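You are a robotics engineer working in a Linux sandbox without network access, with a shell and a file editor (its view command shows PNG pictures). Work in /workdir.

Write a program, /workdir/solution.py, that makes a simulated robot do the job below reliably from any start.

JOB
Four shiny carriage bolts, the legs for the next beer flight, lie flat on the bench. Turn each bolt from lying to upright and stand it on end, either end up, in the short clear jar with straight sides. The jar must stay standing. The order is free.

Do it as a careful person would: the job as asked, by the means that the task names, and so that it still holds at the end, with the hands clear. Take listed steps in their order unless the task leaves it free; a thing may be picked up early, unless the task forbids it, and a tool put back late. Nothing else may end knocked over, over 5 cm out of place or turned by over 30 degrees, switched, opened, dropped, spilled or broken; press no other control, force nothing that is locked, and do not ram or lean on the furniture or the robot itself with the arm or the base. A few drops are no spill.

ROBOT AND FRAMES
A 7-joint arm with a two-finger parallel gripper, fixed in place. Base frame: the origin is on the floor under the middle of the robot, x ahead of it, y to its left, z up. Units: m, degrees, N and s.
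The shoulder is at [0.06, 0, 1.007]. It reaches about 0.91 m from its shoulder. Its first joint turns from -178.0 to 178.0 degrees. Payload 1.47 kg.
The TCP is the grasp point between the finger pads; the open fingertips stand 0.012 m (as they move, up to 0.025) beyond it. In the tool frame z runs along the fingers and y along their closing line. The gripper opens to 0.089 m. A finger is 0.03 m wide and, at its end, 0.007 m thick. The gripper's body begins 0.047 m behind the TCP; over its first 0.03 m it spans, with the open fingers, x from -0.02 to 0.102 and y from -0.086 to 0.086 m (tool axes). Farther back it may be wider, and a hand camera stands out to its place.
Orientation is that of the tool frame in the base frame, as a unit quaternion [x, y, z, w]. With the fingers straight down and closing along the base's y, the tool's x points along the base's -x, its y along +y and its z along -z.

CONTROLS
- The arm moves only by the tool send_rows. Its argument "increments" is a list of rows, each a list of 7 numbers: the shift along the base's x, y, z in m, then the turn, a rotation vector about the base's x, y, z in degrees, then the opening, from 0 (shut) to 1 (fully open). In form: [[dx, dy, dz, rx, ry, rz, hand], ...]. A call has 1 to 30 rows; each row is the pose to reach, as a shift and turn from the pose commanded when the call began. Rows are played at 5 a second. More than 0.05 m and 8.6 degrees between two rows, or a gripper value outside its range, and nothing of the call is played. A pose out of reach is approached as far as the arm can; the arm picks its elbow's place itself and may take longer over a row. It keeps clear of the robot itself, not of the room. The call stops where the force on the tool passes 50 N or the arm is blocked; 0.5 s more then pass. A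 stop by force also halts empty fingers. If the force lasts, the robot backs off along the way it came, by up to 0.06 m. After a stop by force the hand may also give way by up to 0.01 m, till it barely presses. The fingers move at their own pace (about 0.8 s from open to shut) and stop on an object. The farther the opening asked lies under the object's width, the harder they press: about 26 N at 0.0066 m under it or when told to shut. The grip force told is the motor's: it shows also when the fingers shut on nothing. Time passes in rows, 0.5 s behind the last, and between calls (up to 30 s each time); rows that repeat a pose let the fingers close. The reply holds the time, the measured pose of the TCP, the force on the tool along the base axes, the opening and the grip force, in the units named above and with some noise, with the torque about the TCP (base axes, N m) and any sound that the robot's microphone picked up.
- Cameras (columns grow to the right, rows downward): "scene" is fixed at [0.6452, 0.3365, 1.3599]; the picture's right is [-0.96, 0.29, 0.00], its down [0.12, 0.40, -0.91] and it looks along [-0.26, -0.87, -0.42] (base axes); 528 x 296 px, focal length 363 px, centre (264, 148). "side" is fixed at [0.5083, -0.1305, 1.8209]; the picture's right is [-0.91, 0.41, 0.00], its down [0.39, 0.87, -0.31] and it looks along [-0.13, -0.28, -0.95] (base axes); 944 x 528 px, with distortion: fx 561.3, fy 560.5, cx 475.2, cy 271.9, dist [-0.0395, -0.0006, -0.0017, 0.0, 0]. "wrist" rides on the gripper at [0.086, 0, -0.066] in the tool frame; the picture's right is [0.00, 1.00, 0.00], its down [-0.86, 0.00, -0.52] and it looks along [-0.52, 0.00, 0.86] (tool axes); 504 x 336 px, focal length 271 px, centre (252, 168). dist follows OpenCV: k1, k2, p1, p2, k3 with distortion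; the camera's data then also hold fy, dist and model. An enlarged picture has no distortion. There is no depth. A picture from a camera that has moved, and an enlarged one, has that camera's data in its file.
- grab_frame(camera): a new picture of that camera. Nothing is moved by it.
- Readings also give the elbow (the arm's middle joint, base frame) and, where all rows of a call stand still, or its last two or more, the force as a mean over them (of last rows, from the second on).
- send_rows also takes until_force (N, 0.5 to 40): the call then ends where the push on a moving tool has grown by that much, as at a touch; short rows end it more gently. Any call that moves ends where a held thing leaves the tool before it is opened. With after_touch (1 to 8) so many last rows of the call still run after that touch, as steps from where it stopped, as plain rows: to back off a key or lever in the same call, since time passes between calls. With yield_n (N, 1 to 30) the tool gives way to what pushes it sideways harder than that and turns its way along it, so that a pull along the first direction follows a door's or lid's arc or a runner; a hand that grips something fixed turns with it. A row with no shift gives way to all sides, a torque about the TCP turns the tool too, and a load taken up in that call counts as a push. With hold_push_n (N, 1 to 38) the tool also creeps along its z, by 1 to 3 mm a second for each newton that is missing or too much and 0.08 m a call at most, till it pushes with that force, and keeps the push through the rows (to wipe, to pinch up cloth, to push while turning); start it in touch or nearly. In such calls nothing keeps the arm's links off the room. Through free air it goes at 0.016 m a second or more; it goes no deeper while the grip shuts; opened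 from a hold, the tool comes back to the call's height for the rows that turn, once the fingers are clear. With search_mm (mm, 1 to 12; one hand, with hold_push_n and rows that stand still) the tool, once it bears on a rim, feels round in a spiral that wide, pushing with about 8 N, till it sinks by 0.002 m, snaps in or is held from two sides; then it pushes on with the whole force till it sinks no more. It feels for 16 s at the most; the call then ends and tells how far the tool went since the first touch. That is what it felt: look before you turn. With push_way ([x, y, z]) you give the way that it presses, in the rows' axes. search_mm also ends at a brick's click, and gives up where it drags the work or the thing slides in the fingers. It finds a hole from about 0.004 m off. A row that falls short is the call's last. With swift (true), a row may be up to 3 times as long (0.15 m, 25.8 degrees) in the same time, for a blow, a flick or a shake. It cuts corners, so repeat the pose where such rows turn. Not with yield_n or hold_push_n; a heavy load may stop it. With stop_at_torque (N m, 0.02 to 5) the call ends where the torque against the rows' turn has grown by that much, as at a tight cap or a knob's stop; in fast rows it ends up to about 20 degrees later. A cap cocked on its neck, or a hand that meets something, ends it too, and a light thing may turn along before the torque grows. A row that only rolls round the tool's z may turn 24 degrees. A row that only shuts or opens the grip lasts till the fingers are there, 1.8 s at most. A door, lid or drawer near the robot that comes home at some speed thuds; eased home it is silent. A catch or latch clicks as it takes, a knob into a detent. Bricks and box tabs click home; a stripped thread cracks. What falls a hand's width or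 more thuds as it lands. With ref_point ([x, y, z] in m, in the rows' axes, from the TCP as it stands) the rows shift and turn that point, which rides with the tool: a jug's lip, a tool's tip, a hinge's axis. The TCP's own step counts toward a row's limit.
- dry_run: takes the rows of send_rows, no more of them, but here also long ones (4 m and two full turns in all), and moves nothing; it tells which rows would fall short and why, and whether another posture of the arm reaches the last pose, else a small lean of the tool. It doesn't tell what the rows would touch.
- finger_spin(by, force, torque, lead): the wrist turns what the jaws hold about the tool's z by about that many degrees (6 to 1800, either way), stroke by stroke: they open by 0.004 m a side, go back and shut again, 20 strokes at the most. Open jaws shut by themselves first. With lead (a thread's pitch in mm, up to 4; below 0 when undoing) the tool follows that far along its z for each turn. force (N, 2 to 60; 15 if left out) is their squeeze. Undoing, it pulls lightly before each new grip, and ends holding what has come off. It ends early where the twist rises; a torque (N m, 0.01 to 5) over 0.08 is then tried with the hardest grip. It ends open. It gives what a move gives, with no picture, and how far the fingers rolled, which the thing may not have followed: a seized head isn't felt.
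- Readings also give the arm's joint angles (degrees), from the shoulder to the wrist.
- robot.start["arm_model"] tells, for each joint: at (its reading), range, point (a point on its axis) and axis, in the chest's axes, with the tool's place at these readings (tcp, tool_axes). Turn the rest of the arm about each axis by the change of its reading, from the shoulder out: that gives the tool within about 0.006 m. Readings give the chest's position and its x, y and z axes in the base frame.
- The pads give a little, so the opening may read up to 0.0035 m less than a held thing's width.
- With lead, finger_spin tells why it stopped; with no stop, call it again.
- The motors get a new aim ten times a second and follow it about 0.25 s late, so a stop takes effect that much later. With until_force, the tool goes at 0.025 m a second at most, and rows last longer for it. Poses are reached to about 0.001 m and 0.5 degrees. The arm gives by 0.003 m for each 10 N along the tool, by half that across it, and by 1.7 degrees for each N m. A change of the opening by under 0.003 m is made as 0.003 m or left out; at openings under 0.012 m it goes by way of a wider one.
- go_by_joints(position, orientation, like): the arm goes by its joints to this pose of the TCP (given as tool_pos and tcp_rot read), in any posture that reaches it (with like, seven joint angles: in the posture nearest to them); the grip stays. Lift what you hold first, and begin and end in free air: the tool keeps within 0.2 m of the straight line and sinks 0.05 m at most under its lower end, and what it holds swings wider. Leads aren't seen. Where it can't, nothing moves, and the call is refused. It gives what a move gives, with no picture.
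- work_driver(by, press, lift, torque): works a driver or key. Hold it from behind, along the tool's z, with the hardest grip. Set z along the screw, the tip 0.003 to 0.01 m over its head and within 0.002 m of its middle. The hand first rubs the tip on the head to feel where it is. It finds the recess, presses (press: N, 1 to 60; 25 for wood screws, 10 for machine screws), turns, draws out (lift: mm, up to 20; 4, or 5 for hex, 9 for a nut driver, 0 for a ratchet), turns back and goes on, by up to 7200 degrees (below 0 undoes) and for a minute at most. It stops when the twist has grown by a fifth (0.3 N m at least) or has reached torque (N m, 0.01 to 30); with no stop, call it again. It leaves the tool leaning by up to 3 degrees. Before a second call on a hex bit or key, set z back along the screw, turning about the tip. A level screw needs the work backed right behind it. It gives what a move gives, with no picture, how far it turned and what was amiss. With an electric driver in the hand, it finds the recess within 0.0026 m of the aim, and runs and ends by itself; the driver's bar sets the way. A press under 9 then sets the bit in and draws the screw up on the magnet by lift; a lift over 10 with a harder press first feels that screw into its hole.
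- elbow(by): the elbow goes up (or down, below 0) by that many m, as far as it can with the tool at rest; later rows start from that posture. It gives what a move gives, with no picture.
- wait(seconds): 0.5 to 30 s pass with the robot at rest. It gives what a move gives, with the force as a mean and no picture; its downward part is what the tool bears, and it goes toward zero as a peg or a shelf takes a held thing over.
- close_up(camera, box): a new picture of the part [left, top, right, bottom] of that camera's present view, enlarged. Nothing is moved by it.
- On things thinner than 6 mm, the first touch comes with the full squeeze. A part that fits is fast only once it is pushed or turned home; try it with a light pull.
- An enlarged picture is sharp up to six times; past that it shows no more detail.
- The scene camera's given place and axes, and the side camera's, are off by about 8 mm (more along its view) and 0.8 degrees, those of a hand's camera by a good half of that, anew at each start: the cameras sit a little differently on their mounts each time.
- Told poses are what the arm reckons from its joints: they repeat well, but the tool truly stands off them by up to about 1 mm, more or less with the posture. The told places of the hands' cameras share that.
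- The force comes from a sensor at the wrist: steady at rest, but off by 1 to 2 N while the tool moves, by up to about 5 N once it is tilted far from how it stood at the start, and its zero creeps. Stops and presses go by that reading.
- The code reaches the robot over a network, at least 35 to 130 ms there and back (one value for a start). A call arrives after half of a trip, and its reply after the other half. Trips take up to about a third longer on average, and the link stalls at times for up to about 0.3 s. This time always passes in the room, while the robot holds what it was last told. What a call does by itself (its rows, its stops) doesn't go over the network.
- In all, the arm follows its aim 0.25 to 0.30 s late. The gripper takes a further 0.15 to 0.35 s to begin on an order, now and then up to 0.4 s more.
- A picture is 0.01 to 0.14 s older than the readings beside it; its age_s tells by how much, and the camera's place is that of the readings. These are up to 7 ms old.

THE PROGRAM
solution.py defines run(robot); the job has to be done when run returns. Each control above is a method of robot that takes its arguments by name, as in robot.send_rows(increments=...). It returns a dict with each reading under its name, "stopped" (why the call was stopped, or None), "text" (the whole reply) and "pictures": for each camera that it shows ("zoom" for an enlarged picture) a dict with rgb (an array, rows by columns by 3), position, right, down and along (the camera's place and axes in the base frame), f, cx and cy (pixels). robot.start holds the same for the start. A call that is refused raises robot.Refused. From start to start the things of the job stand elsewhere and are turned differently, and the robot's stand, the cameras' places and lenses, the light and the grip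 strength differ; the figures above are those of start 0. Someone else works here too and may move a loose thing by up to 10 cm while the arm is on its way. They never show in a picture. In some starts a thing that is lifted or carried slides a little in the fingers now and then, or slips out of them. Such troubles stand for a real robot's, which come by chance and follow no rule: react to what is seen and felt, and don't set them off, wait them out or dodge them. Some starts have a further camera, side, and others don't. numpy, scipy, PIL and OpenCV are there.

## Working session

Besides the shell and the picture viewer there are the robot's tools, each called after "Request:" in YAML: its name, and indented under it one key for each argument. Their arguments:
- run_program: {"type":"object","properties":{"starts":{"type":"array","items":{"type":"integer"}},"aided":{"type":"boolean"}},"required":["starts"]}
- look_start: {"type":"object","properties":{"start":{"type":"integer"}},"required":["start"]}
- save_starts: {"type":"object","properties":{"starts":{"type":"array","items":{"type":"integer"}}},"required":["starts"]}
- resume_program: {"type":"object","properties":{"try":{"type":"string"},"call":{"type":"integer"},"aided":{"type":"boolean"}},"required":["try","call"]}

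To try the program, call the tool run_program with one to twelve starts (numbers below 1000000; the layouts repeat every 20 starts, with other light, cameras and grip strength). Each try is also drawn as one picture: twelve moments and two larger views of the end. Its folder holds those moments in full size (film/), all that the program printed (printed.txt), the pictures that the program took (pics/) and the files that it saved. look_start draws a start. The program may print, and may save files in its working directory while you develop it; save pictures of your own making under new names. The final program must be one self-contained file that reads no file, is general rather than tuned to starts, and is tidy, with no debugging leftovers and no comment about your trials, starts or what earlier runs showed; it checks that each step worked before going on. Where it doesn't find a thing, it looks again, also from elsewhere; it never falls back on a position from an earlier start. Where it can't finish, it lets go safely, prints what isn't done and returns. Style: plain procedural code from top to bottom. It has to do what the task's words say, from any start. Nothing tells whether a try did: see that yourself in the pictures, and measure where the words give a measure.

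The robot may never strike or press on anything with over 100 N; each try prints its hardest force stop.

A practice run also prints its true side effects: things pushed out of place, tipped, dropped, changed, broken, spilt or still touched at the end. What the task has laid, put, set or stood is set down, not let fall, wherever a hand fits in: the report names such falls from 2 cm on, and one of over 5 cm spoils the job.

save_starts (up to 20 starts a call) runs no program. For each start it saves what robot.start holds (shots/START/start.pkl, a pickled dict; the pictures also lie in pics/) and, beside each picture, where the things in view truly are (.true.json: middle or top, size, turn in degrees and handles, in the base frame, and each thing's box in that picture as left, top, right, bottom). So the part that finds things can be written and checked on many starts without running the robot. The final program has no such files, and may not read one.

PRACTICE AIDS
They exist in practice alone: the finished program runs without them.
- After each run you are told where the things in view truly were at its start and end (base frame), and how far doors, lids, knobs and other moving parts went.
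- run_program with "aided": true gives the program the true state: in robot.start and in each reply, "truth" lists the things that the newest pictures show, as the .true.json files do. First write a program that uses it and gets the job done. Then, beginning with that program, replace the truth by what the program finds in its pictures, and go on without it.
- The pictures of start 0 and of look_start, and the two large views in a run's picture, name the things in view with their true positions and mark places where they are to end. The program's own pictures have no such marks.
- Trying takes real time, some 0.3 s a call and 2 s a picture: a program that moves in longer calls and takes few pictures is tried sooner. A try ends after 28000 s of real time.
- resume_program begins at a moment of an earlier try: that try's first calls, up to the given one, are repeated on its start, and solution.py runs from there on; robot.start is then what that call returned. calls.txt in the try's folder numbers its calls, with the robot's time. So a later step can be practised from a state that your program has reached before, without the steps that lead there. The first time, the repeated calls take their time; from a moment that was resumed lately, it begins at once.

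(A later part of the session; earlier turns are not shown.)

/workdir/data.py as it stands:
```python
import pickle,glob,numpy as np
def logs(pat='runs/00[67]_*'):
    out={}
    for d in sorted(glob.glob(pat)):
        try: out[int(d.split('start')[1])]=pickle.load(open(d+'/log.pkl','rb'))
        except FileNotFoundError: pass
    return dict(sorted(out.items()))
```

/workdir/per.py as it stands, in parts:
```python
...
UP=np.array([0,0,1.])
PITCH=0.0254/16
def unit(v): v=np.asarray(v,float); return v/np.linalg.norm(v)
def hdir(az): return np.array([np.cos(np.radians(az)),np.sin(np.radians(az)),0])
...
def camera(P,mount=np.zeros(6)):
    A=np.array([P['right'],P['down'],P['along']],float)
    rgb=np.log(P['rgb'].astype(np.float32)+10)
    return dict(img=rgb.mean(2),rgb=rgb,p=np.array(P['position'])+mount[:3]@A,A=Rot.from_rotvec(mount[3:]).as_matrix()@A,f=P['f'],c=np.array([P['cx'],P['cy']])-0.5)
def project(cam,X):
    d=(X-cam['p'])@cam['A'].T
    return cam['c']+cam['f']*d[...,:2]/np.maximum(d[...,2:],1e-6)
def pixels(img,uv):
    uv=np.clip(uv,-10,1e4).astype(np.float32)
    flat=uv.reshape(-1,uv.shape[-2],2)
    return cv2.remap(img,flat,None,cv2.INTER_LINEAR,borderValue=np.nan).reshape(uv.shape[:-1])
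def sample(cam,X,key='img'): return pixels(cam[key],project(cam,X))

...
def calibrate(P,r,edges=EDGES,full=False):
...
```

View /workdir/view/m.png

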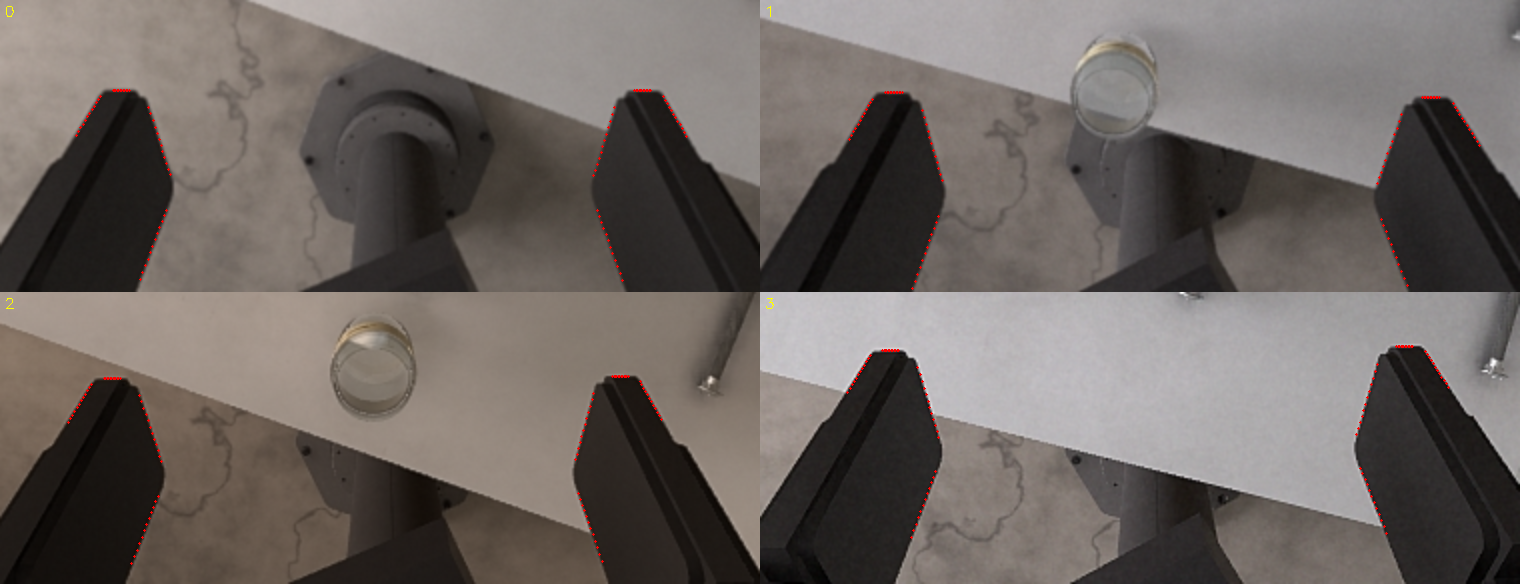

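```bash
cd /workdir && cat > t2.py <<'E'
from per import *
from data import logs
import pickle
D=logs(); Z=0.86
M={s:np.mean([calibrate(e['P'],e['r'])[0] for e in L[:3]],0) for s,L in D.items()}
pickle.dump(M,open('M.pkl','wb'))
S=np.arange(-0.07,0.07,0.0002); T=np.arange(-0.016,0.0161,0.0002)
ims=[];Es=[]
for s,L in D.items():
    for e in [e for e in L if e['tag']=='bolt'][:2]:
        cam=camera(e['zoom'],M[s])
        b=min([t for t in e['truth'] if 'bolt' in t['name']],key=lambda t:np.linalg.norm(project(cam,np.array(t['centre']))-[252,168]))
        n=unit(hdir(b['yaw']+90)-UP*np.tan(np.radians(3.3))); w=np.cross(UP,n)
        X=np.array(b['centre'])+S[:,None,None]*n+T[None,:,None]*w
        G=np.nan_to_num(sample(cam,X),nan=4.5); H=G-ndimage.gaussian_filter1d(G,5,0)
        C=H*np.exp(2j*np.pi*S/PITCH)[:,None]
        E=np.abs(ndimage.gaussian_filter(C,(8,1)))
        ims.append(np.clip((G-np.median(G))*150+150,0,255)); Es.append(np.clip(E/np.percentile(E,95),0,1)*255)
        F=np.abs(np.fft.rfft(H[120:600,70:90].mean(1)*np.hanning(480),8192)); k=F[300:].argmax()+300
        print(s,'pitch %.3f'%(8192*0.2/k),'E %.3f bg %.4f'%(np.percentile(E,90),np.median(E)),end=' | ')
    print()
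out=np.vstack([np.hstack([np.mean(ims,0)]+ims[::2][:9]),np.hstack([np.mean(Es,0)]+Es[::2][:9])]).astype(np.uint8)
cv2.imwrite('view/m.png',out)
E
python3 t2.py
```

```text
0 pitch 1.608 E 0.037 bg 0.0014 | 0 pitch 1.609 E 0.038 bg 0.0014 | 
1 pitch 1.609 E 0.050 bg 0.0020 | 1 pitch 1.611 E 0.049 bg 0.0020 | 
2 pitch 1.606 E 0.065 bg 0.0013 | 2 pitch 1.606 E 0.065 bg 0.0013 | 
3 pitch 1.617 E 0.088 bg 0.0029 | 3 pitch 1.617 E 0.084 bg 0.0028 | 
4 pitch 1.602 E 0.051 bg 0.0022 | 4 pitch 1.602 E 0.052 bg 0.0022 | 
5 pitch 1.611 E 0.055 bg 0.0019 | 5 pitch 1.611 E 0.058 bg 0.0018 | 
6 pitch 1.606 E 0.049 bg 0.0015 | 6 pitch 1.606 E 0.050 bg 0.0016 | 
7 pitch 1.611 E 0.072 bg 0.0031 | 7 pitch 1.611 E 0.069 bg 0.0032 | 
8 pitch 1.603 E 0.079 bg 0.0012 | 
9 pitch 1.606 E 0.064 bg 0.0030 | 9 pitch 1.606 E 0.064 bg 0.0029 | 
10 pitch 1.613 E 0.034 bg 0.0010 | 10 pitch 1.613 E 0.033 bg 0.0011 | 
```

View /workdir/view/m.png

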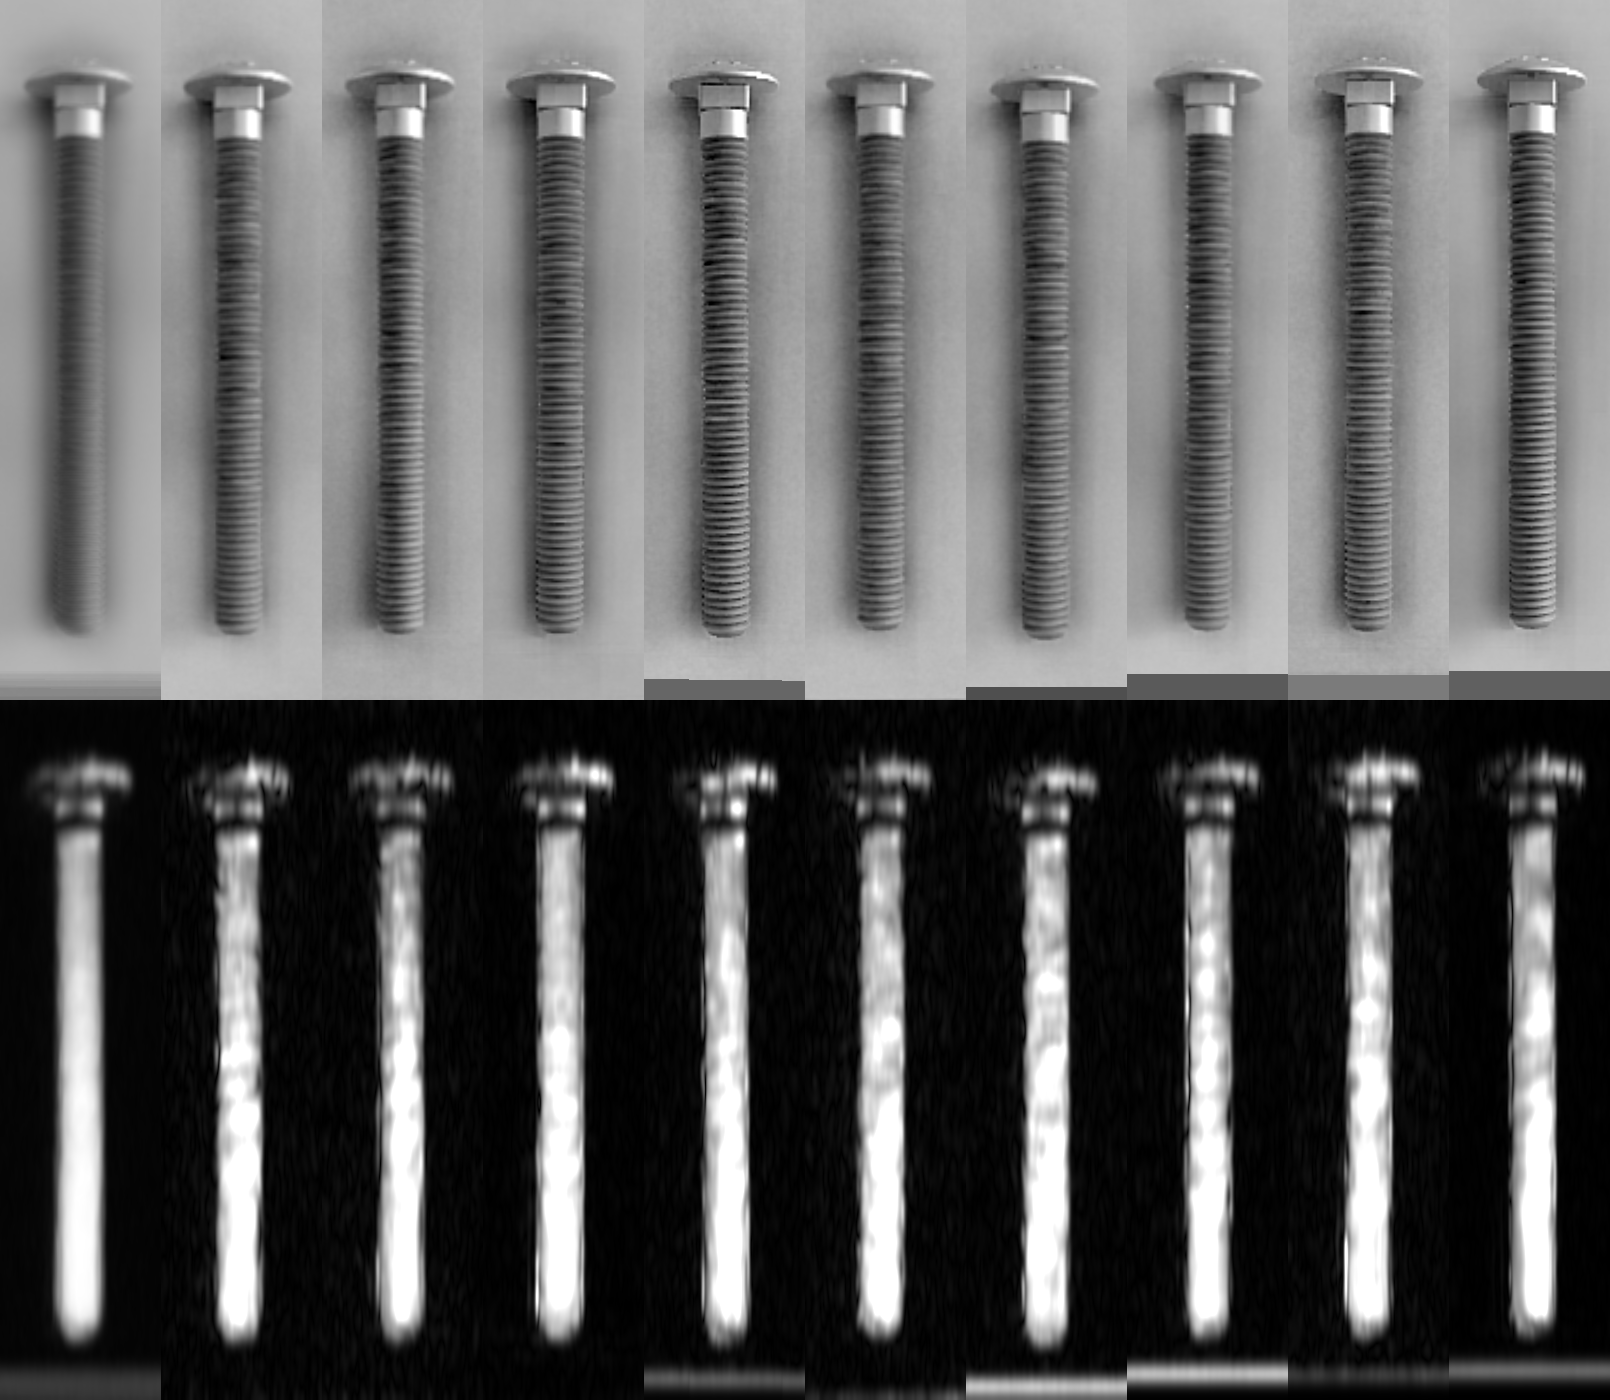

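```bash
cd /workdir && cat > t3.py <<'E'
from per import *
from data import logs
import pickle
D=logs(); Z=0.86; M=pickle.load(open('M.pkl','rb'))
Rr=np.arange(0.018,0.038,0.0002); Zz=np.arange(-0.004,0.095,0.001); TH=np.radians(np.arange(0,360,4))
U=np.c_[np.cos(TH),np.sin(TH),0*TH]
acc={}
for s,L in D.items():
    for e in [e for e in L if e['tag']=='jarheld'][:1]+[e for e in L if e['tag']=='jar'][:1]+L[:3]:
        cam=camera(e['zoom'] or e['P'],M[s])
        J=[t for t in e['truth'] if 'jar' in t['name']]
        if not J: continue
        c=np.array([*J[0]['centre'][:2],Z])
        X=c+Zz[:,None,None,None]*UP+Rr[None,:,None,None]*U[None,None]
        uv=project(cam,c+UP*0.08)
        if e['tag']=='survey' and not(30<uv[0]<474 and 20<uv[1]<300 and (uv[1]<205 or 180<uv[0]<330)): continue
        G=np.nan_to_num(sample(cam,X),nan=4.5); g=np.abs(np.gradient(G,axis=1))
        acc.setdefault(e['tag'],[]).append(np.sqrt(g).mean(2))
out=[]
for k,v in acc.items():
    a=np.mean(v,0); print(k,len(v)); a=(a-a.min())/(a.max()-a.min())
    mx=(a==ndimage.maximum_filter(a,(9,5)))&(a>0.45)
    print([(round(Rr[j]*1000,1),round(Zz[i]*1000),round(a[i,j],2)) for i,j in zip(*np.nonzero(mx))])
    out.append(cv2.applyColorMap(cv2.resize((a[::-1]*255).astype(np.uint8),None,fx=4,fy=6,interpolation=cv2.INTER_NEAREST),cv2.COLORMAP_JET))
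cv2.imwrite('view/m.png',np.hstack(out))
E
python3 t3.py | sed 's/np.float64//g'
```

```text
jarheld 11
[((30.8), 1, np.float32(0.47)), ((29.0), 10, np.float32(0.49)), ((32.0), 39, np.float32(0.64)), ((33.4), 54, np.float32(0.74)), ((31.6), 59, np.float32(1.0)), ((29.2), 68, np.float32(0.82)), ((27.0), 75, np.float32(0.83)), ((25.0), 76, np.float32(0.83))]
jar 11
[((31.6), 57, np.float32(0.84)), ((28.6), 59, np.float32(0.79)), ((30.0), 64, np.float32(0.81)), ((30.6), 74, np.float32(0.7)), ((27.8), 76, np.float32(1.0)), ((24.6), 88, np.float32(0.91)), ((24.2), 93, np.float32(0.92))]
survey 19
[((30.4), 14, np.float32(0.5)), ((27.6), 19, np.float32(0.53)), ((28.6), 24, np.float32(0.54)), ((32.2), 39, np.float32(0.78)), ((31.8), 62, np.float32(1.0)), ((25.6), 80, np.float32(0.78)), ((24.8), 83, np.float32(0.77)), ((27.2), 85, np.float32(0.76)), ((26.0), 89, np.float32(0.76))]
```

View /workdir/view/m.png

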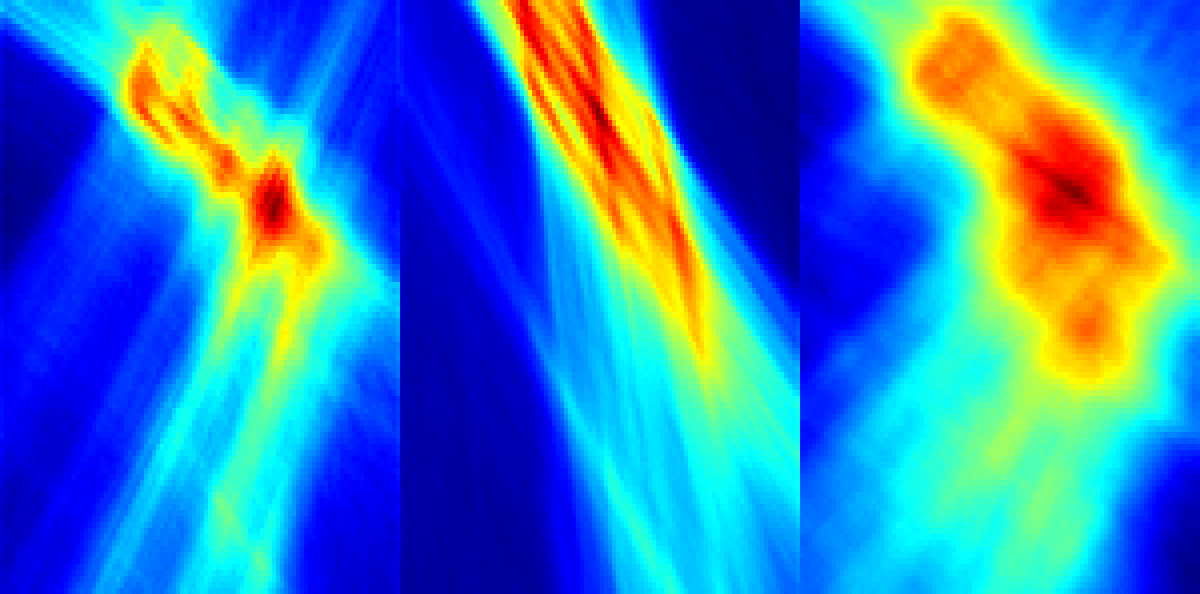

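```bash
cd /workdir && cat >> per.py <<'E'

BOLT_LENGTH=0.110; SHAFT_R=0.0048; HEAD_R=0.011
RINGS=[(0.025,0.083),(0.0272,0.083),(0.025,0.076),(0.027,0.076),(0.0292,0.068),(0.0317,0.060),(0.032,0.039),(0.031,0.002)]
def plan_view(cam,centre,half,step,z):
    g=np.arange(-half,half+step/2,step)
    X=np.stack([*np.meshgrid(centre[0]+g,centre[1]+g),np.full((len(g),len(g)),z)],-1)
    return sample(cam,X),X
def peaks(score,apart,least,most):
    top=(score==ndimage.maximum_filter(score,apart))&(score>least)
    return sorted(zip(*np.nonzero(top)),key=lambda i:-score[i])[:most]
def bolt_guesses(cam,bench):
    step=0.002
    G,X=plan_view(cam,cam['p'],0.55,step,bench+0.008); n=len(G)
    G=np.nan_to_num(G,nan=0); best=np.full(G.shape,-9,np.float32); way=np.zeros(G.shape)
    for az in range(0,180,5):
        M=cv2.getRotationMatrix2D((n//2,n//2),az,1)
        T=cv2.warpAffine(G,M,(n,n))
        core=cv2.blur(T,(13,3)); near=cv2.blur(T,(5,3))
        bar=np.minimum(np.roll(core,6,0),np.roll(core,-6,0))-core
        bar=np.minimum(bar,np.minimum(np.roll(bar,14,1),np.roll(bar,-14,1)))
        ends=np.minimum(np.roll(near,35,1),np.roll(near,-35,1))-cv2.blur(T,(45,3))
        rough=cv2.blur(np.abs(T-cv2.blur(T,(5,5))),(55,5))
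        rough=np.minimum(np.roll(rough,11,0),np.roll(rough,-11,0))
        S=cv2.warpAffine(np.minimum(bar,ends)-6*rough,M,(n,n),flags=cv2.WARP_INVERSE_MAP|cv2.INTER_LINEAR,borderValue=-9)
        way[S>best]=az; best=np.maximum(best,S)
    best[G==0]=-9
    return [(X[i],way[i],best[i]) for i in peaks(cv2.GaussianBlur(best,(0,0),0.7),11,0.04,12)]
def thread_energy(G,s):
    G=np.where(np.isnan(G),np.nanmedian(G),G); ds=s[1]-s[0]
    wave=(G-ndimage.gaussian_filter1d(G,0.001/ds,0))*np.exp(2j*np.pi*s/PITCH)[:,None]
    return np.abs(ndimage.gaussian_filter(wave,(0.0016/ds,1))),wave
def centre_line(E,s,t):
    """offset and slope of the band of the shaft's width that holds the most thread"""
    B=np.minimum(E,0.6*np.percentile(E,90))
    B=ndimage.uniform_filter1d(B,int(2*SHAFT_R/(t[1]-t[0]))|1,1,mode='constant')
    B=ndimage.gaussian_filter1d(B,2,1)
    a,b=np.meshgrid(t,np.arange(-0.16,0.16,0.002))
    rows=np.arange(0,len(s),8)
    cols=(a[...,None]+b[...,None]*(s[rows]-s.mean())-t[0])/(t[1]-t[0])
    S=ndimage.map_coordinates(B,[np.broadcast_to(rows,cols.shape),cols],order=1).sum(-1)
    i=np.unravel_index(S.argmax(),S.shape)
    return a[i]-b[i]*s.mean(),b[i]
def fit_bolt(cam,mid,az,bench,dbg=False):
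    s=np.arange(-0.075,0.075,0.00025); t=np.arange(-0.016,0.0161,0.00025)
    mid=np.array([mid[0],mid[1],bench+0.0095]); slope=0
    for k in range(3):
        X=mid+s[:,None,None]*(hdir(az)-UP*slope)+t[:,None]*hdir(az+90)
        G=sample(cam,X)
        if np.isnan(G).mean()>0.3: return None
        E,wave=thread_energy(G,s); core=np.abs(s)<0.04
        if k!=1:
            off,turn=centre_line(E[core],s[core],t)
            mid=mid+off*hdir(az+90); az+=np.degrees(turn)
        if k==0: continue
        level=np.median(E[core][:,np.abs(t)<0.003])
        shaft=np.clip(E[:,np.abs(t)<0.003].mean(1)/level,0,1)-0.5
        wings=np.clip(E[:,(np.abs(t)>0.0065)&(np.abs(t)<0.0105)].mean(1)/level,0,0.5)
        fits=[]
        for sign in ((1,-1) if k==1 else (1,)):
            for end in np.arange(0.035,0.072,0.00025):
                back=end-sign*s
                fits.append((shaft[(back>0)&(back<0.08)].sum()-np.maximum(shaft+0.5,0)[(back<-0.006)&(back>-0.008)].sum()*0+wings[np.abs(back-BOLT_LENGTH)<0.003].sum()*1-wings[np.abs(back)<0.003].sum(),sign,end))
        return_fit=None
        break_fit=None
        hits=np.nonzero(ndimage.binary_opening(shaft>0,np.ones(4)))[0]
        if len(hits)==0: return None
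        lab,_=ndimage.label(ndimage.binary_closing(shaft>0,np.ones(12)))
        if lab[len(s)//2]==0: return None
        run=s[lab==lab[len(s)//2]]
        if k==1:
            wing=lambda end,sign: wings[np.abs(s-(end-sign*BOLT_LENGTH))<0.004].sum()-wings[np.abs(s-end)<0.004].sum()
            votes=wing(run[-1],1),wing(run[0],-1)
            if votes[0]>=votes[1]: mid=mid+hdir(az)*(run[-1]-BOLT_LENGTH/2)
            else: az+=180; mid=mid+hdir(az)*(-run[0]-BOLT_LENGTH/2)
            slope=(HEAD_R-SHAFT_R)/BOLT_LENGTH
    flank=min(np.median(E[core][:,t>0.007]),np.median(E[core][:,t<-0.007]))
    line=wave[core][:,np.abs(t)<0.002].mean(1)
    tone=np.abs(np.exp(2j*np.pi*np.outer(np.linspace(-0.04,0.04,33),s[core])/PITCH)@line).max()/np.abs(ndimage.gaussian_filter1d(line,6)).sum()
    head=mid+hdir(az)*(run[-1]-BOLT_LENGTH); head[2]=bench+HEAD_R
    return dict(head=head,az=(az+180)%360-180,snr=level/flank,tone=tone,length=run[-1]-run[0],votes=votes)
E
cat > t4.py <<'E'
from per import *
from data import logs
import pickle,time
D=logs(); Z=0.86; M=pickle.load(open('M.pkl','rb')); rng=np.random.default_rng(0)
errs=[]
for s,L in D.items():
    for e in [e for e in L if e['tag']=='bolt']:
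        cam=camera(e['zoom'],M[s])
        b=min([t for t in e['truth'] if 'bolt' in t['name']],key=lambda t:np.linalg.norm(project(cam,np.array(t['centre']))-[252,168]))
        az=b['yaw']+90
        f=fit_bolt(cam,np.array(b['centre'])+rng.normal(0,0.003,3),az+rng.uniform(-4,4)+180*rng.integers(2),Z)
        if f is None: print(s,'none'); continue
        d=(f['head']-b['centre']); errs.append([d@hdir(az)*1000,d@hdir(az+90)*1000,(f['az']-az+180)%360-180,f['snr'],f['tone'],f['length']*1000,*f['votes']])
        if abs(errs[-1][2])>1 or len(errs)%4==0: print(s,np.round(errs[-1],2))
print(np.median(errs,0).round(2),np.std(errs,0).round(2),np.min(errs,0).round(2))
for s,L in D.items():
    for e in L[:3]:
        t0=time.time(); g=bolt_guesses(camera(e['P'],M[s]),Z)
        B=[np.array(t['centre']) for t in e['truth'] if 'bolt' in t['name']]
        print(s,len(B),' '.join('%s%.2f'%('*' if min(np.linalg.norm(p-b) for b in B)<0.012 else '',sc) for p,a,sc in g),'%.1fs'%(time.time()-t0))
E
python3 t4.py
```

```text
0 [-53.36  -0.5    0.33  45.6    0.99  99.75   5.52   2.51]
1 [-5.450e+01  2.000e-02  3.200e-01  5.011e+01  1.000e+00  9.875e+01
  4.900e+00  1.870e+00]
2 [-5.4090e+01  1.0000e-02 -3.2000e-01  1.0443e+02  9.9000e-01  9.9250e+01
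  2.1300e+00  7.7200e+00]
3 [-5.318e+01 -1.800e-01  9.000e-02  5.087e+01  1.000e+00  9.925e+01
 -6.000e-02  7.060e+00]
4 [-5.395e+01 -8.200e-01  8.000e-02  3.490e+01  9.800e-01  9.950e+01
  1.270e+00  5.870e+00]
5 [-5.2210e+01  2.3000e-01 -9.0000e-02  4.9100e+01  9.9000e-01  1.0025e+02
  3.1800e+00  5.0600e+00]
5 [-5.372e+01 -3.600e-01 -2.000e-02  4.840e+01  9.900e-01  9.975e+01
  2.030e+00  5.880e+00]
6 [-53.76   0.14   0.24  63.03   0.99 100.25   3.88   6.03]
7 [-52.99   0.83  -0.2   46.7    0.99  99.     5.63   1.14]
9 [-54.76  -0.34   0.45  35.39   0.99  98.75   1.06   6.96]
9 [-54.41  -0.55   0.51  42.3    0.99  99.25   6.32   1.91]
10 [ 6.6260e+01 -6.0000e-02 -1.7984e+02  7.4100e+01  6.1000e-01  9.9250e+01
  5.6500e+00  4.8400e+00]
10 [ 66.31   0.27 179.88  64.44   0.6   99.75   5.2    3.9 ]
10 [  65.61    0.4  -179.68   62.92    0.62   99.75    6.17    5.91]
[-5.372e+01 -1.600e-01  9.000e-02  5.011e+01  9.900e-01  9.950e+01
  3.880e+00  5.060e+00] [28.72  0.55 44.34 20.62  0.09  0.46  2.35  2.4 ] [-5.5010e+01 -1.3900e+00 -1.7984e+02  3.3530e+01  6.0000e-01  9.8500e+01
 -6.0000e-02 -4.0000e-02]
0 4 *0.52 *0.51 *0.16 *0.14 0.13 0.13 0.12 0.14 0.09 0.11 0.3s
0 4 *0.49 *0.38 *0.33 0.21 0.07 0.2s
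0 4 *0.42 *0.34 0.23 0.22 *0.12 0.3s
1 4 *0.56 *0.44 *0.19 0.25 0.17 0.17 0.14 0.16 *0.11 0.16 0.11 0.14 0.3s
1 4 *0.51 *0.37 *0.27 0.13 0.16 0.15 0.16 0.12 0.3s
1 4 *0.41 *0.29 0.34 *0.13 0.15 0.15 0.15 0.14 0.23 0.12 0.12 0.13 0.3s
2 4 *0.56 *0.54 *0.30 *0.26 0.24 0.23 0.23 0.20 0.20 0.18 0.19 0.07 0.3s
2 4 *0.57 *0.49 *0.36 0.44 0.44 0.25 0.19 0.13 0.16 0.15 0.14 0.14 0.3s
2 4 *0.49 *0.41 *0.24 0.21 0.22 0.12 0.16 0.15 0.13 0.14 0.15 0.15 0.3s
3 4 *0.58 *0.54 *0.35 0.19 0.24 0.19 0.23 0.20 0.20 0.19 0.19 0.18 0.2s
3 4 *0.59 0.54 *0.48 0.57 0.56 *0.36 0.21 0.18 0.16 0.13 0.09 0.11 0.2s
3 4 *0.53 *0.39 *0.19 0.17 0.19 0.18 0.18 0.15 0.17 0.19 0.14 0.18 0.2s
4 4 *0.50 *0.45 *0.23 *0.22 0.18 0.14 0.15 0.12 0.12 0.11 0.2s
4 4 *0.55 *0.45 *0.32 0.22 0.13 0.10 0.16 0.10 0.10 0.07 0.2s
4 4 *0.44 *0.31 *0.19 0.12 0.08 0.12 0.09 0.08 0.2s
5 4 *0.57 *0.54 *0.28 *0.25 0.24 0.23 0.22 0.18 0.17 0.19 0.16 0.18 0.2s
5 4 0.56 *0.48 *0.38 0.39 0.33 0.18 0.15 0.18 0.16 0.13 0.12 0.06 0.3s
5 4 *0.50 *0.38 *0.23 0.15 0.10 0.15 0.12 0.11 0.14 0.13 0.13 0.11 0.3s
6 4 *0.56 *0.48 *0.34 *0.23 0.22 0.27 0.17 0.20 0.18 0.20 0.17 0.19 0.3s
6 4 *0.56 *0.46 *0.33 0.38 0.32 0.19 0.21 0.22 0.20 0.17 0.19 0.16 0.2s
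6 4 *0.42 *0.35 *0.35 0.34 0.14 0.19 0.17 0.15 0.13 0.13 0.10 0.14 0.3s
7 4 *0.50 *0.47 *0.27 *0.20 0.27 0.24 0.19 0.20 0.22 0.19 0.19 0.19 0.2s
7 4 *0.53 *0.45 *0.37 0.49 0.18 0.16 0.18 0.17 0.18 0.15 0.12 0.09 0.2s
7 4 *0.49 *0.37 *0.21 0.19 0.14 0.13 0.14 0.12 0.13 0.10 0.11 0.11 0.2s
8 4 *0.56 *0.45 *0.25 0.23 *0.15 0.19 0.19 0.16 0.17 0.15 0.14 0.12 0.2s
8 4 *0.54 *0.44 *0.31 0.26 0.19 0.35 0.23 0.22 0.16 0.16 0.18 0.10 0.2s
8 4 *0.47 *0.33 *0.15 0.22 0.20 0.20 0.17 0.21 0.17 0.16 0.15 0.15 0.3s
9 4 *0.54 *0.48 *0.31 *0.23 0.18 0.18 0.19 0.14 0.16 0.14 0.11 0.11 0.2s
9 4 *0.55 *0.47 *0.34 0.18 0.18 0.14 0.13 0.12 0.16 0.06 0.3s
9 4 *0.44 *0.34 *0.18 0.12 0.16 0.10 0.14 0.15 0.11 0.08 0.3s
10 4 *0.48 *0.45 *0.23 0.22 0.22 0.19 0.19 *0.14 0.17 0.18 0.13 0.11 0.2s
10 4 *0.53 *0.37 0.26 0.16 0.16 0.19 0.15 0.13 0.15 0.12 0.11 0.08 0.3s
10 4 *0.42 *0.29 0.25 0.26 *0.14 0.15 0.15 0.12 0.14 0.08 0.11 0.13 0.2s
```

```bash
cd /workdir && python3 - <<'E'
src=open('per.py').read()
i=src.index('def bolt_guesses'); j=src.index('def thread_energy')
src=src[:i]+'''def bolt_guesses(cam,bench):
    G,X=plan_view(cam,cam['p'],0.55,0.002,bench+0.008); n=len(G)
    seen=np.isfinite(G); G=np.nan_to_num(G,nan=0)
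    rough=np.abs(cv2.GaussianBlur(G,(0,0),0.6)-cv2.GaussianBlur(G,(0,0),1.5))
    best=np.zeros(G.shape,np.float32); way=np.zeros(G.shape)
    for az in range(0,180,4):
        M=cv2.getRotationMatrix2D((n//2,n//2),az,1)
        T,Q=cv2.warpAffine(G,M,(n,n)),cv2.warpAffine(rough,M,(n,n))
        core=cv2.blur(T,(15,5))
        bar=np.minimum(np.roll(core,8,0),np.roll(core,-8,0))-core
        bar=np.minimum(bar,np.minimum(np.roll(bar,15,1),np.roll(bar,-15,1)))
        inner=cv2.blur(Q,(55,7)); side=cv2.blur(Q,(55,5)); cap=cv2.blur(Q,(3,7))
        around=np.roll(side,11,0)+np.roll(side,-11,0)+np.roll(cap,33,1)+np.roll(cap,-33,1)
        S=np.clip(bar,0,0.15)*inner/(around+0.01)
        S=cv2.warpAffine(S,M,(n,n),flags=cv2.WARP_INVERSE_MAP|cv2.INTER_LINEAR)*seen
        way[S>best]=az; best=np.maximum(best,S)
    return [(X[i],way[i],best[i]) for i in peaks(best,13,0.01,12)]
'''+src[j:]
i=src.index('def fit_bolt')
src=src[:i]+'''def fit_bolt(cam,mid,az,bench):
    s=np.arange(-0.08,0.08,0.00025); t=np.arange(-0.016,0.0161,0.00025)
    core=np.abs(s)<0.035; band=lambda a,b:(np.abs(t)>=a)&(np.abs(t)<b)
    mid=np.array([mid[0],mid[1],bench+0.0095]); slope=0
    for k in range(3):
        G=sample(cam,mid+s[:,None,None]*(hdir(az)-UP*slope)+t[:,None]*hdir(az+90))
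        if np.isnan(G[core]).mean()>0.2: return None
        E,wave=thread_energy(G,s)
        if k!=1:
            off,turn=centre_line(E[core],s[core],t)
            mid=mid+off*hdir(az+90); az+=np.degrees(turn)
        if k==0: continue
        level=np.median(E[core][:,band(0,0.003)])
        runs,_=ndimage.label(ndimage.binary_closing(E[:,band(0,0.003)].mean(1)>0.45*level,np.ones(8)))
        run=s[runs==np.bincount(runs[core],minlength=2)[1:].argmax()+1]
        if len(run)==0: return None
        if k==1:
            edges=np.nan_to_num(np.abs(np.diff(ndimage.uniform_filter(G,3),axis=1,append=np.nan)))[:,band(0,0.006)].mean(1)
            necks=[edges[np.abs(s-(end-sign*0.104))<0.004].sum() for end,sign in((run[-1],1),(run[0],-1))]
            tip=run[-1]
            if necks[1]>necks[0]: az+=180; tip=-run[0]
            mid=mid+hdir(az)*(tip-BOLT_LENGTH/2); slope=(HEAD_R-SHAFT_R)/BOLT_LENGTH
    flank=min(np.median(E[core][:,t>0.007]),np.median(E[core][:,t<-0.007]))
    line=wave[core][:,band(0,0.002)].mean(1)
    tone=np.abs(np.exp(2j*np.pi*np.outer(np.linspace(-0.04,0.04,33),s[core])/PITCH)@line).max()/np.abs(ndimage.gaussian_filter1d(line,6)).sum()
    head=mid+hdir(az)*(run[-1]-BOLT_LENGTH); head[2]=bench+HEAD_R
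    return dict(head=head,az=(az+180)%360-180,snr=level/flank,tone=tone,length=run[-1]-run[0],votes=(max(necks),min(necks)))
'''
open('per.py','w').write(src)
E
sed -i 's/^errs=\[\]/errs=[]; np.set_printoptions(suppress=True,linewidth=200)/; s/or len(errs)%4==0//' t4.py; python3 t4.py
```

```text
0 [ 66.03  -0.95 179.66  50.94   0.77 100.5    0.     0.  ]
0 [ 65.26  -1.64 179.88  47.79   0.74 100.5    0.     0.  ]
1 [  66.52    0.29 -179.69   48.62    0.74   99.25    0.      0.  ]
1 [  65.43    0.55 -179.87   54.81    0.72   99.75    0.      0.  ]
2 [ 65.41  -0.79 179.89 111.14   0.74 100.     0.     0.  ]
2 [ 65.25  -1.02 179.71  99.59   0.74 100.25   0.     0.  ]
2 [ 65.41  -0.66 179.68 118.63   0.75  99.5    0.     0.  ]
2 [ 65.83  -0.26 179.39  97.2    0.67 100.     0.     0.  ]
3 [  66.28    0.66 -179.77   58.61    0.73   99.75    0.      0.  ]
3 [  66.82    0.02 -179.91   54.82    0.73   99.25    0.      0.  ]
3 [ 67.97   0.14 179.84  61.95   0.74  97.75   0.     0.  ]
3 [  65.64   -0.65 -179.77   54.44    0.73   99.25    0.      0.  ]
3 [  66.38    0.73 -179.69   60.69    0.73   99.5     0.      0.  ]
4 [ 65.55  -0.8  179.96  38.95   0.7   99.5    0.     0.  ]
5 [ 66.29   0.04 179.91  52.05   0.78 100.5    0.     0.  ]
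5 [  65.55    0.15 -179.79   53.22    0.74   99.75    0.      0.  ]
5 [ 65.53  -0.39 179.98  51.33   0.75 100.     0.     0.  ]
6 [ 66.33  -0.49 179.64  65.83   0.72  99.5    0.     0.  ]
6 [  64.74    0.64 -179.76   67.      0.74  100.25    0.      0.  ]
7 [ 65.12   0.09 179.3   48.2    0.73  99.75   0.     0.  ]
8 [  65.23    1.21 -179.66  154.17    0.7    98.5     0.      0.  ]
9 [  65.24    0.31 -179.89   36.86    0.68   99.5     0.      0.  ]
9 [  64.31   -0.19 -179.8    38.2     0.7   100.25    0.      0.  ]
9 [  64.87   -0.18 -179.79   41.81    0.72  100.      0.      0.  ]
10 [  66.26   -0.31 -179.95   75.95    0.74   99.5     0.      0.  ]
10 [ 66.04  -0.02 179.68  62.61   0.77 100.25   0.     0.  ]
10 [ 65.82   0.46 179.96  49.8    0.73 100.5    0.     0.  ]
10 [ 66.05   0.29 179.88  67.35   0.72 100.     0.     0.  ]
10 [  65.36    0.4  -179.68   64.91    0.76  100.25    0.      0.  ]
[ 65.23  -0.02   0.14  53.22   0.75 100.     0.     0.  ] [ 58.66   0.59 138.25  23.43   0.13   0.54   0.62   0.05] [ -54.76   -1.64 -179.95   33.46    0.67   97.75    0.      0.  ]
0 4 *0.34 *0.33 *0.23 *0.22 0.10 0.09 0.08 0.07 0.07 0.06 0.06 0.06 0.4s
0 4 *0.24 *0.24 *0.20 0.12 0.10 0.08 0.08 0.07 0.07 0.07 0.07 0.06 0.4s
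0 4 *0.27 *0.24 *0.19 0.12 0.09 0.08 0.07 0.06 0.06 0.05 0.05 0.05 0.4s
1 4 *0.45 *0.37 0.27 *0.23 *0.15 0.10 0.09 0.09 0.08 0.08 0.08 0.08 0.4s
1 4 *0.37 *0.34 *0.27 0.16 0.11 0.10 0.09 0.08 0.08 0.07 0.07 0.06 0.4s
1 4 *0.35 *0.31 *0.21 0.09 0.09 0.08 0.08 0.07 0.07 0.07 0.07 0.07 0.4s
2 4 *0.40 *0.39 *0.31 *0.25 0.24 0.22 0.13 0.12 0.11 0.11 0.11 0.11 0.4s
2 4 *0.30 *0.29 *0.26 0.15 0.13 0.13 0.12 0.12 0.12 0.10 0.09 0.09 0.5s
2 4 *0.37 *0.32 *0.23 0.10 0.09 0.09 0.09 0.09 0.08 0.08 0.08 0.08 0.4s
3 4 *0.37 *0.35 *0.27 *0.23 0.13 0.11 0.11 0.10 0.10 0.10 0.10 0.09 0.5s
3 4 *0.29 *0.22 0.18 0.16 0.15 *0.14 0.12 0.11 0.11 0.10 0.09 0.09 0.4s
3 4 *0.38 *0.27 *0.22 0.12 0.10 0.10 0.10 0.10 0.10 0.09 0.09 0.09 0.4s
4 4 *0.26 *0.26 *0.25 *0.21 0.18 0.17 0.15 0.09 0.09 0.08 0.08 0.08 0.4s
4 4 *0.24 *0.24 *0.20 0.17 0.12 0.10 0.10 0.09 0.08 0.07 0.07 0.07 0.4s
4 4 *0.29 *0.21 *0.20 0.08 0.08 0.07 0.06 0.06 0.05 0.05 0.04 0.04 0.4s
5 4 *0.33 *0.28 *0.26 *0.21 0.16 0.15 0.13 0.11 0.11 0.11 0.10 0.10 0.4s
5 4 *0.29 *0.29 *0.21 0.18 0.16 0.13 0.13 0.13 0.12 0.12 0.10 0.09 0.4s
5 4 *0.34 *0.28 *0.19 0.17 0.10 0.09 0.09 0.08 0.08 0.07 0.07 0.07 0.4s
6 4 *0.41 *0.39 *0.30 0.24 0.21 *0.18 0.12 0.11 0.11 0.11 0.11 0.10 0.4s
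6 4 *0.38 *0.34 *0.25 0.20 0.13 0.13 0.13 0.12 0.11 0.11 0.10 0.10 0.4s
6 4 *0.37 *0.27 0.13 *0.13 0.09 0.07 0.07 0.07 0.07 0.07 0.07 0.06 0.4s
7 4 *0.41 *0.30 0.23 *0.23 *0.23 0.17 0.12 0.11 0.11 0.11 0.11 0.10 0.3s
7 4 *0.27 *0.26 *0.21 0.16 0.16 0.14 0.13 0.13 0.13 0.11 0.09 0.09 0.3s
7 4 *0.29 *0.27 *0.14 0.10 0.09 0.09 0.08 0.08 0.08 0.08 0.08 0.07 0.4s
8 4 *0.43 *0.39 *0.26 *0.25 0.11 0.10 0.09 0.09 0.09 0.09 0.09 0.08 0.4s
8 4 *0.39 *0.35 *0.28 0.16 0.14 0.14 0.10 0.10 0.09 0.08 0.08 0.07 0.4s
8 4 *0.44 *0.33 *0.25 0.10 0.09 0.08 0.07 0.07 0.07 0.07 0.07 0.07 0.4s
9 4 *0.25 *0.24 *0.24 *0.22 0.09 0.08 0.08 0.07 0.07 0.07 0.07 0.07 0.4s
9 4 *0.25 *0.25 *0.20 0.16 0.16 0.10 0.09 0.09 0.08 0.07 0.07 0.07 0.4s
9 4 *0.27 *0.22 *0.17 0.08 0.08 0.07 0.07 0.07 0.06 0.05 0.05 0.05 0.4s
10 4 *0.36 *0.34 *0.26 *0.21 0.16 0.09 0.09 0.09 0.08 0.08 0.08 0.08 0.4s
10 4 *0.34 *0.27 *0.21 0.17 0.10 0.10 0.09 0.09 0.08 0.08 0.07 0.07 0.4s
10 4 *0.33 *0.26 *0.20 0.10 0.10 0.10 0.09 0.08 0.07 0.06 0.06 0.05 0.4s
```

```bash
cd /workdir && python3 - <<'E'
src=open('per.py').read()
src=src.replace("cv2.INTER_LINEAR,borderValue=np.nan)","cv2.INTER_LINEAR,borderMode=cv2.BORDER_REPLICATE)")
src=src.replace("def sample(","""def in_view(cam,X,margin=0):
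    uv=project(cam,X)
    return ((uv>=margin)&(uv<=np.array(cam['img'].shape[::-1])-1-margin)).all(-1)
def sample(""")
src=src.replace("seen=np.isfinite(G); G=np.nan_to_num(G,nan=0)","seen=in_view(cam,X,10)")
src=src.replace("G=np.where(np.isnan(G),np.nanmedian(G),G); ds","ds")
src=src.replace("        if np.isnan(G[core]).mean()>0.2: return None\n","")
src=src.replace("np.nan_to_num(np.abs(np.diff(ndimage.uniform_filter(G,3),axis=1,append=np.nan)))","np.abs(ndimage.gaussian_filter(G,1.5,order=(0,1)))")
src+='''
def edge_field(G,sigma,floor):
    """edges as complex numbers: twice their direction, and a strength that saturates"""
    g=ndimage.gaussian_filter(G,sigma,order=(0,1))+1j*ndimage.gaussian_filter(G,sigma,order=(1,0))
    return g*g/(np.abs(g)**2+floor**2)
def ring_score(field,radius,width):
    n=int(radius+3*width); y,x=np.mgrid[-n:n+1,-n:n+1]; z=x+1j*y
    K=np.exp(-0.5*((np.abs(z)-radius)/width)**2); K=K/K.sum()*np.exp(2j*np.angle(z))
    return cv2.filter2D(field.real,-1,K.real)+cv2.filter2D(field.imag,-1,K.imag)
def jar_scores(cam,centre,half,step,bench):
    total=0
    for radius,height in RINGS:
        G,X=plan_view(cam,centre,half,step,bench+height)
        total=total+ring_score(edge_field(G,0.8,0.012)*in_view(cam,X),radius/step,0.7)/len(RINGS)
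    return total,X
def jar_guesses(cam,bench):
    S,X=jar_scores(cam,cam['p'],0.5,0.002,bench)
    return [(X[i],S[i]) for i in peaks(S,21,0.05,5)]
def fit_jar(cam,guess,bench):
    S,X=jar_scores(cam,guess,0.055,0.0004,bench)
    S[np.linalg.norm(X[...,:2]-guess[:2],axis=-1)>0.018]=0
    i=np.unravel_index(S.argmax(),S.shape)
    return np.array([*X[i][:2],bench]),S[i]

def fit_held(cam,head,angle,dbg=False):
    """cam in the tool frame; angle of the shaft from tool z toward tool x"""
    way=lambda a:np.stack([np.sin(a),0*a,np.cos(a)],-1)
    a0=np.radians(angle); s=np.arange(0.018,0.10,0.0002); t=np.arange(-0.014,0.0141,0.0002); Y=np.array([0,1.,0])
    s=s[in_view(cam,head+s[:,None]*way(a0),2)]
    G=sample(cam,head+s[:,None,None]*way(a0)+t[:,None]*Y)
    E=np.sqrt(ndimage.gaussian_filter((ndimage.gaussian_filter1d(G,1,0)-ndimage.gaussian_filter1d(G,4,0))**2,(8,1)))
    E=np.max([thread_energy(G,s*k)[0] for k in(0.85,1,1.15)],0)
    off,turn=centre_line(E,s,t)
    X=head+s[:,None]*way(a0)+(off+turn*s)[:,None]*Y
    line=sample(cam,X[:,None]+t[np.abs(t)<0.002,None]*Y).mean(1)
    line=line-ndimage.gaussian_filter1d(line,6); line/=np.sqrt(ndimage.gaussian_filter1d(line**2,15))+1e-4
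    rays=X-cam['p']
    def tone(a,d):
        n=way(a-np.pi/2)
        base=head+n*(d+0.003)[...,None]
        hit=((base-cam['p'])*n).sum(-1)[...,None]/(n@rays.T)
        along=hit*(way(a)@rays.T)
        return np.abs((np.exp(2j*np.pi*along/PITCH)*line).mean(-1))*2**0.5
    a,d=np.meshgrid(a0+np.radians(np.arange(-25,25.1,0.5)),np.arange(-0.010,0.0101,0.0004))
    T=tone(a,d); i=np.unravel_index(T.argmax(),T.shape)
    x=minimize(lambda x:-tone(np.array(x[0]),np.array(x[1]/10)),[a[i],d[i]*10],method='Nelder-Mead',options=dict(xatol=1e-4,fatol=1e-5)).x
    return np.degrees(x[0]),x[1]/10,off,np.degrees(turn),float(tone(np.array(x[0]),np.array(x[1]/10)))
'''
open('per.py','w').write(src)
E
cat > t5.py <<'E'
from per import *
from data import logs
import pickle,time
np.set_printoptions(suppress=True,linewidth=200)
D=logs(); Z=0.86; M=pickle.load(open('M.pkl','rb')); rng=np.random.default_rng(0)
for s,L in D.items():
    out=[]
    for e in L[:3]:
        t0=time.time(); g=jar_guesses(camera(e['P'],M[s]),Z)
        B=[np.array(t['centre']) for t in e['truth'] if 'jar' in t['name']]+[np.zeros(3)]
        out.append(' '.join('%s%.2f'%('*' if min(np.linalg.norm((p-b)[:2]) for b in B)<0.008 else '',sc) for p,sc in g[:3]))
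    print(s,' | '.join(out),'%.1fs'%(time.time()-t0))
for s,L in D.items():
  for tag in('jarheld','jar'):
    out=[]
    for e in [e for e in L if e['tag']==tag]:
        B=[np.array(t['centre']) for t in e['truth'] if 'jar' in t['name']]
        if not B: continue
        p,sc=fit_jar(camera(e['zoom'],M[s]),B[0]+rng.normal(0,0.004,3),Z)
        out.append('%5.1f %5.1f (%.2f)'%(*((p-B[0])[:2]*1000),sc))
    print(s,'%8s'%tag,' | '.join(out))
E
python3 t4.py | head -3; python3 t5.py
```

```text
[-53.45  -0.24   0.14  50.72   0.99 100.     1.33   0.08] [ 0.62  0.54  0.23 20.9   0.    0.41  0.11  0.02] [-54.76  -1.4   -0.32  33.46   0.98  99.     1.03   0.05]
0 4 *0.34 *0.33 *0.23 *0.22 0.12 0.10 0.07 0.07 0.07 0.07 0.07 0.06 0.4s
0 4 *0.24 *0.24 0.21 *0.20 0.18 0.12 0.12 0.08 0.08 0.08 0.07 0.07 0.3s
0 *0.51 0.27 0.25 | 0.32 *0.31 0.28 | *0.48 0.26 0.23 0.4s
1 0.30 0.30 0.29 | 0.27 0.27 0.26 | *0.43 0.36 0.36 0.5s
2 *0.46 0.36 0.35 | 0.36 0.33 0.29 | *0.58 0.31 0.26 0.5s
3 0.33 0.27 0.25 | *0.62 0.32 0.30 | 0.28 0.26 0.26 0.5s
4 *0.65 0.28 0.25 | *0.47 0.31 0.27 | *0.39 0.23 0.23 0.4s
5 *0.58 0.36 0.35 | *0.55 0.34 0.33 | 0.28 0.24 0.23 0.5s
6 0.61 0.36 0.33 | 0.35 0.35 0.32 | *0.48 0.31 0.28 0.5s
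7 *0.62 0.36 0.30 | 0.32 0.31 0.28 | *0.58 0.28 0.26 0.5s
8 *0.62 0.31 0.28 | *0.63 0.29 0.27 | 0.34 0.30 0.27 0.5s
9 0.34 0.27 0.24 | 0.36 0.30 0.27 | *0.57 0.23 0.23 0.5s
10 *0.68 0.31 0.29 | *0.40 0.31 0.30 | *0.50 0.29 0.29 0.4s
0  jarheld  -0.1   0.1 (0.69) |   0.2   0.1 (0.63) |  -0.2  -0.0 (0.62) |  -0.5  -0.3 (0.49)
0      jar  -0.3  -0.7 (0.66) |  -0.3  -0.4 (0.66) |  -0.6  -0.8 (0.59) |  -0.7  -0.9 (0.47)
1  jarheld  -0.2   1.0 (0.71) |   0.1   0.8 (0.63) |   0.2   0.6 (0.53) |  -0.0   0.7 (0.44)
1      jar   0.4   0.5 (0.72) |  -0.2  -0.4 (0.54) |   0.4   0.1 (0.38) |  -0.7   0.4 (0.32)
2  jarheld  -0.2   0.3 (0.73) |   0.2   0.2 (0.65) |   0.2   0.2 (0.56) |   0.2  -0.1 (0.48)
2      jar   0.1  -0.5 (0.72) |   0.2  -0.5 (0.54) |   0.5  -0.5 (0.39) |   0.6  -0.4 (0.34)
3  jarheld  -0.2   0.1 (0.69) |   0.5  -0.0 (0.59) |  -0.4  -0.2 (0.48) |  -0.3  -0.1 (0.45)
3      jar  -0.1   0.3 (0.63) |  -0.2  -0.0 (0.60) |  -1.3  -0.3 (0.54) |  -0.3  -0.0 (0.47)
4  jarheld  -0.4   0.7 (0.68) |  -0.6   0.6 (0.62) |  -0.9   1.1 (0.60) |  -1.3   1.3 (0.55)
4      jar  -1.2   0.1 (0.67) |  -1.4  -0.9 (0.17) |  -1.0   0.8 (0.57) |  -1.7   1.2 (0.48)
5  jarheld   0.6  -0.0 (0.71) |   0.5  -0.3 (0.72) |   0.5  -0.4 (0.63) |   0.9  -0.4 (0.56)
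5      jar   0.4  -0.1 (0.75) |  -0.0   0.6 (0.62) |   0.3  -0.5 (0.49) |   0.3  -0.3 (0.41)
6  jarheld   0.3   1.6 (0.71) |   0.6   1.0 (0.64) |   0.2   1.3 (0.56) |   0.6   1.4 (0.49)
6      jar  -0.2   0.6 (0.70) |  -0.6   1.9 (0.54) |  -0.7   2.1 (0.40) |   0.0   0.5 (0.33)
7  jarheld  -0.0   1.5 (0.67) |   0.4   1.5 (0.62) |   0.3   1.2 (0.53) |   0.3   1.3 (0.45)
7      jar  -0.2   0.4 (0.69) |  -0.6   0.1 (0.53) |   0.7   1.0 (0.43) |  -0.1   0.8 (0.36)
8  jarheld   0.5   2.4 (0.69)
8      jar  -0.0   1.9 (0.78)
9  jarheld  -0.5  -0.3 (0.68) |  -0.7   0.2 (0.68) |  -0.2   0.3 (0.57) |   0.2   0.3 (0.53)
9      jar  -0.5   0.2 (0.77) |  -1.1   0.2 (0.61) |  -0.6  -0.0 (0.54) |  -0.7  -0.1 (0.49)
10  jarheld   0.8   0.9 (0.70) |   0.8   1.0 (0.63) |   1.1   1.0 (0.55) |   0.7   1.0 (0.46)
10      jar   0.4   0.7 (0.71) |   0.7   0.6 (0.53) |   1.0   0.4 (0.37) |   1.0   0.4 (0.31)
```

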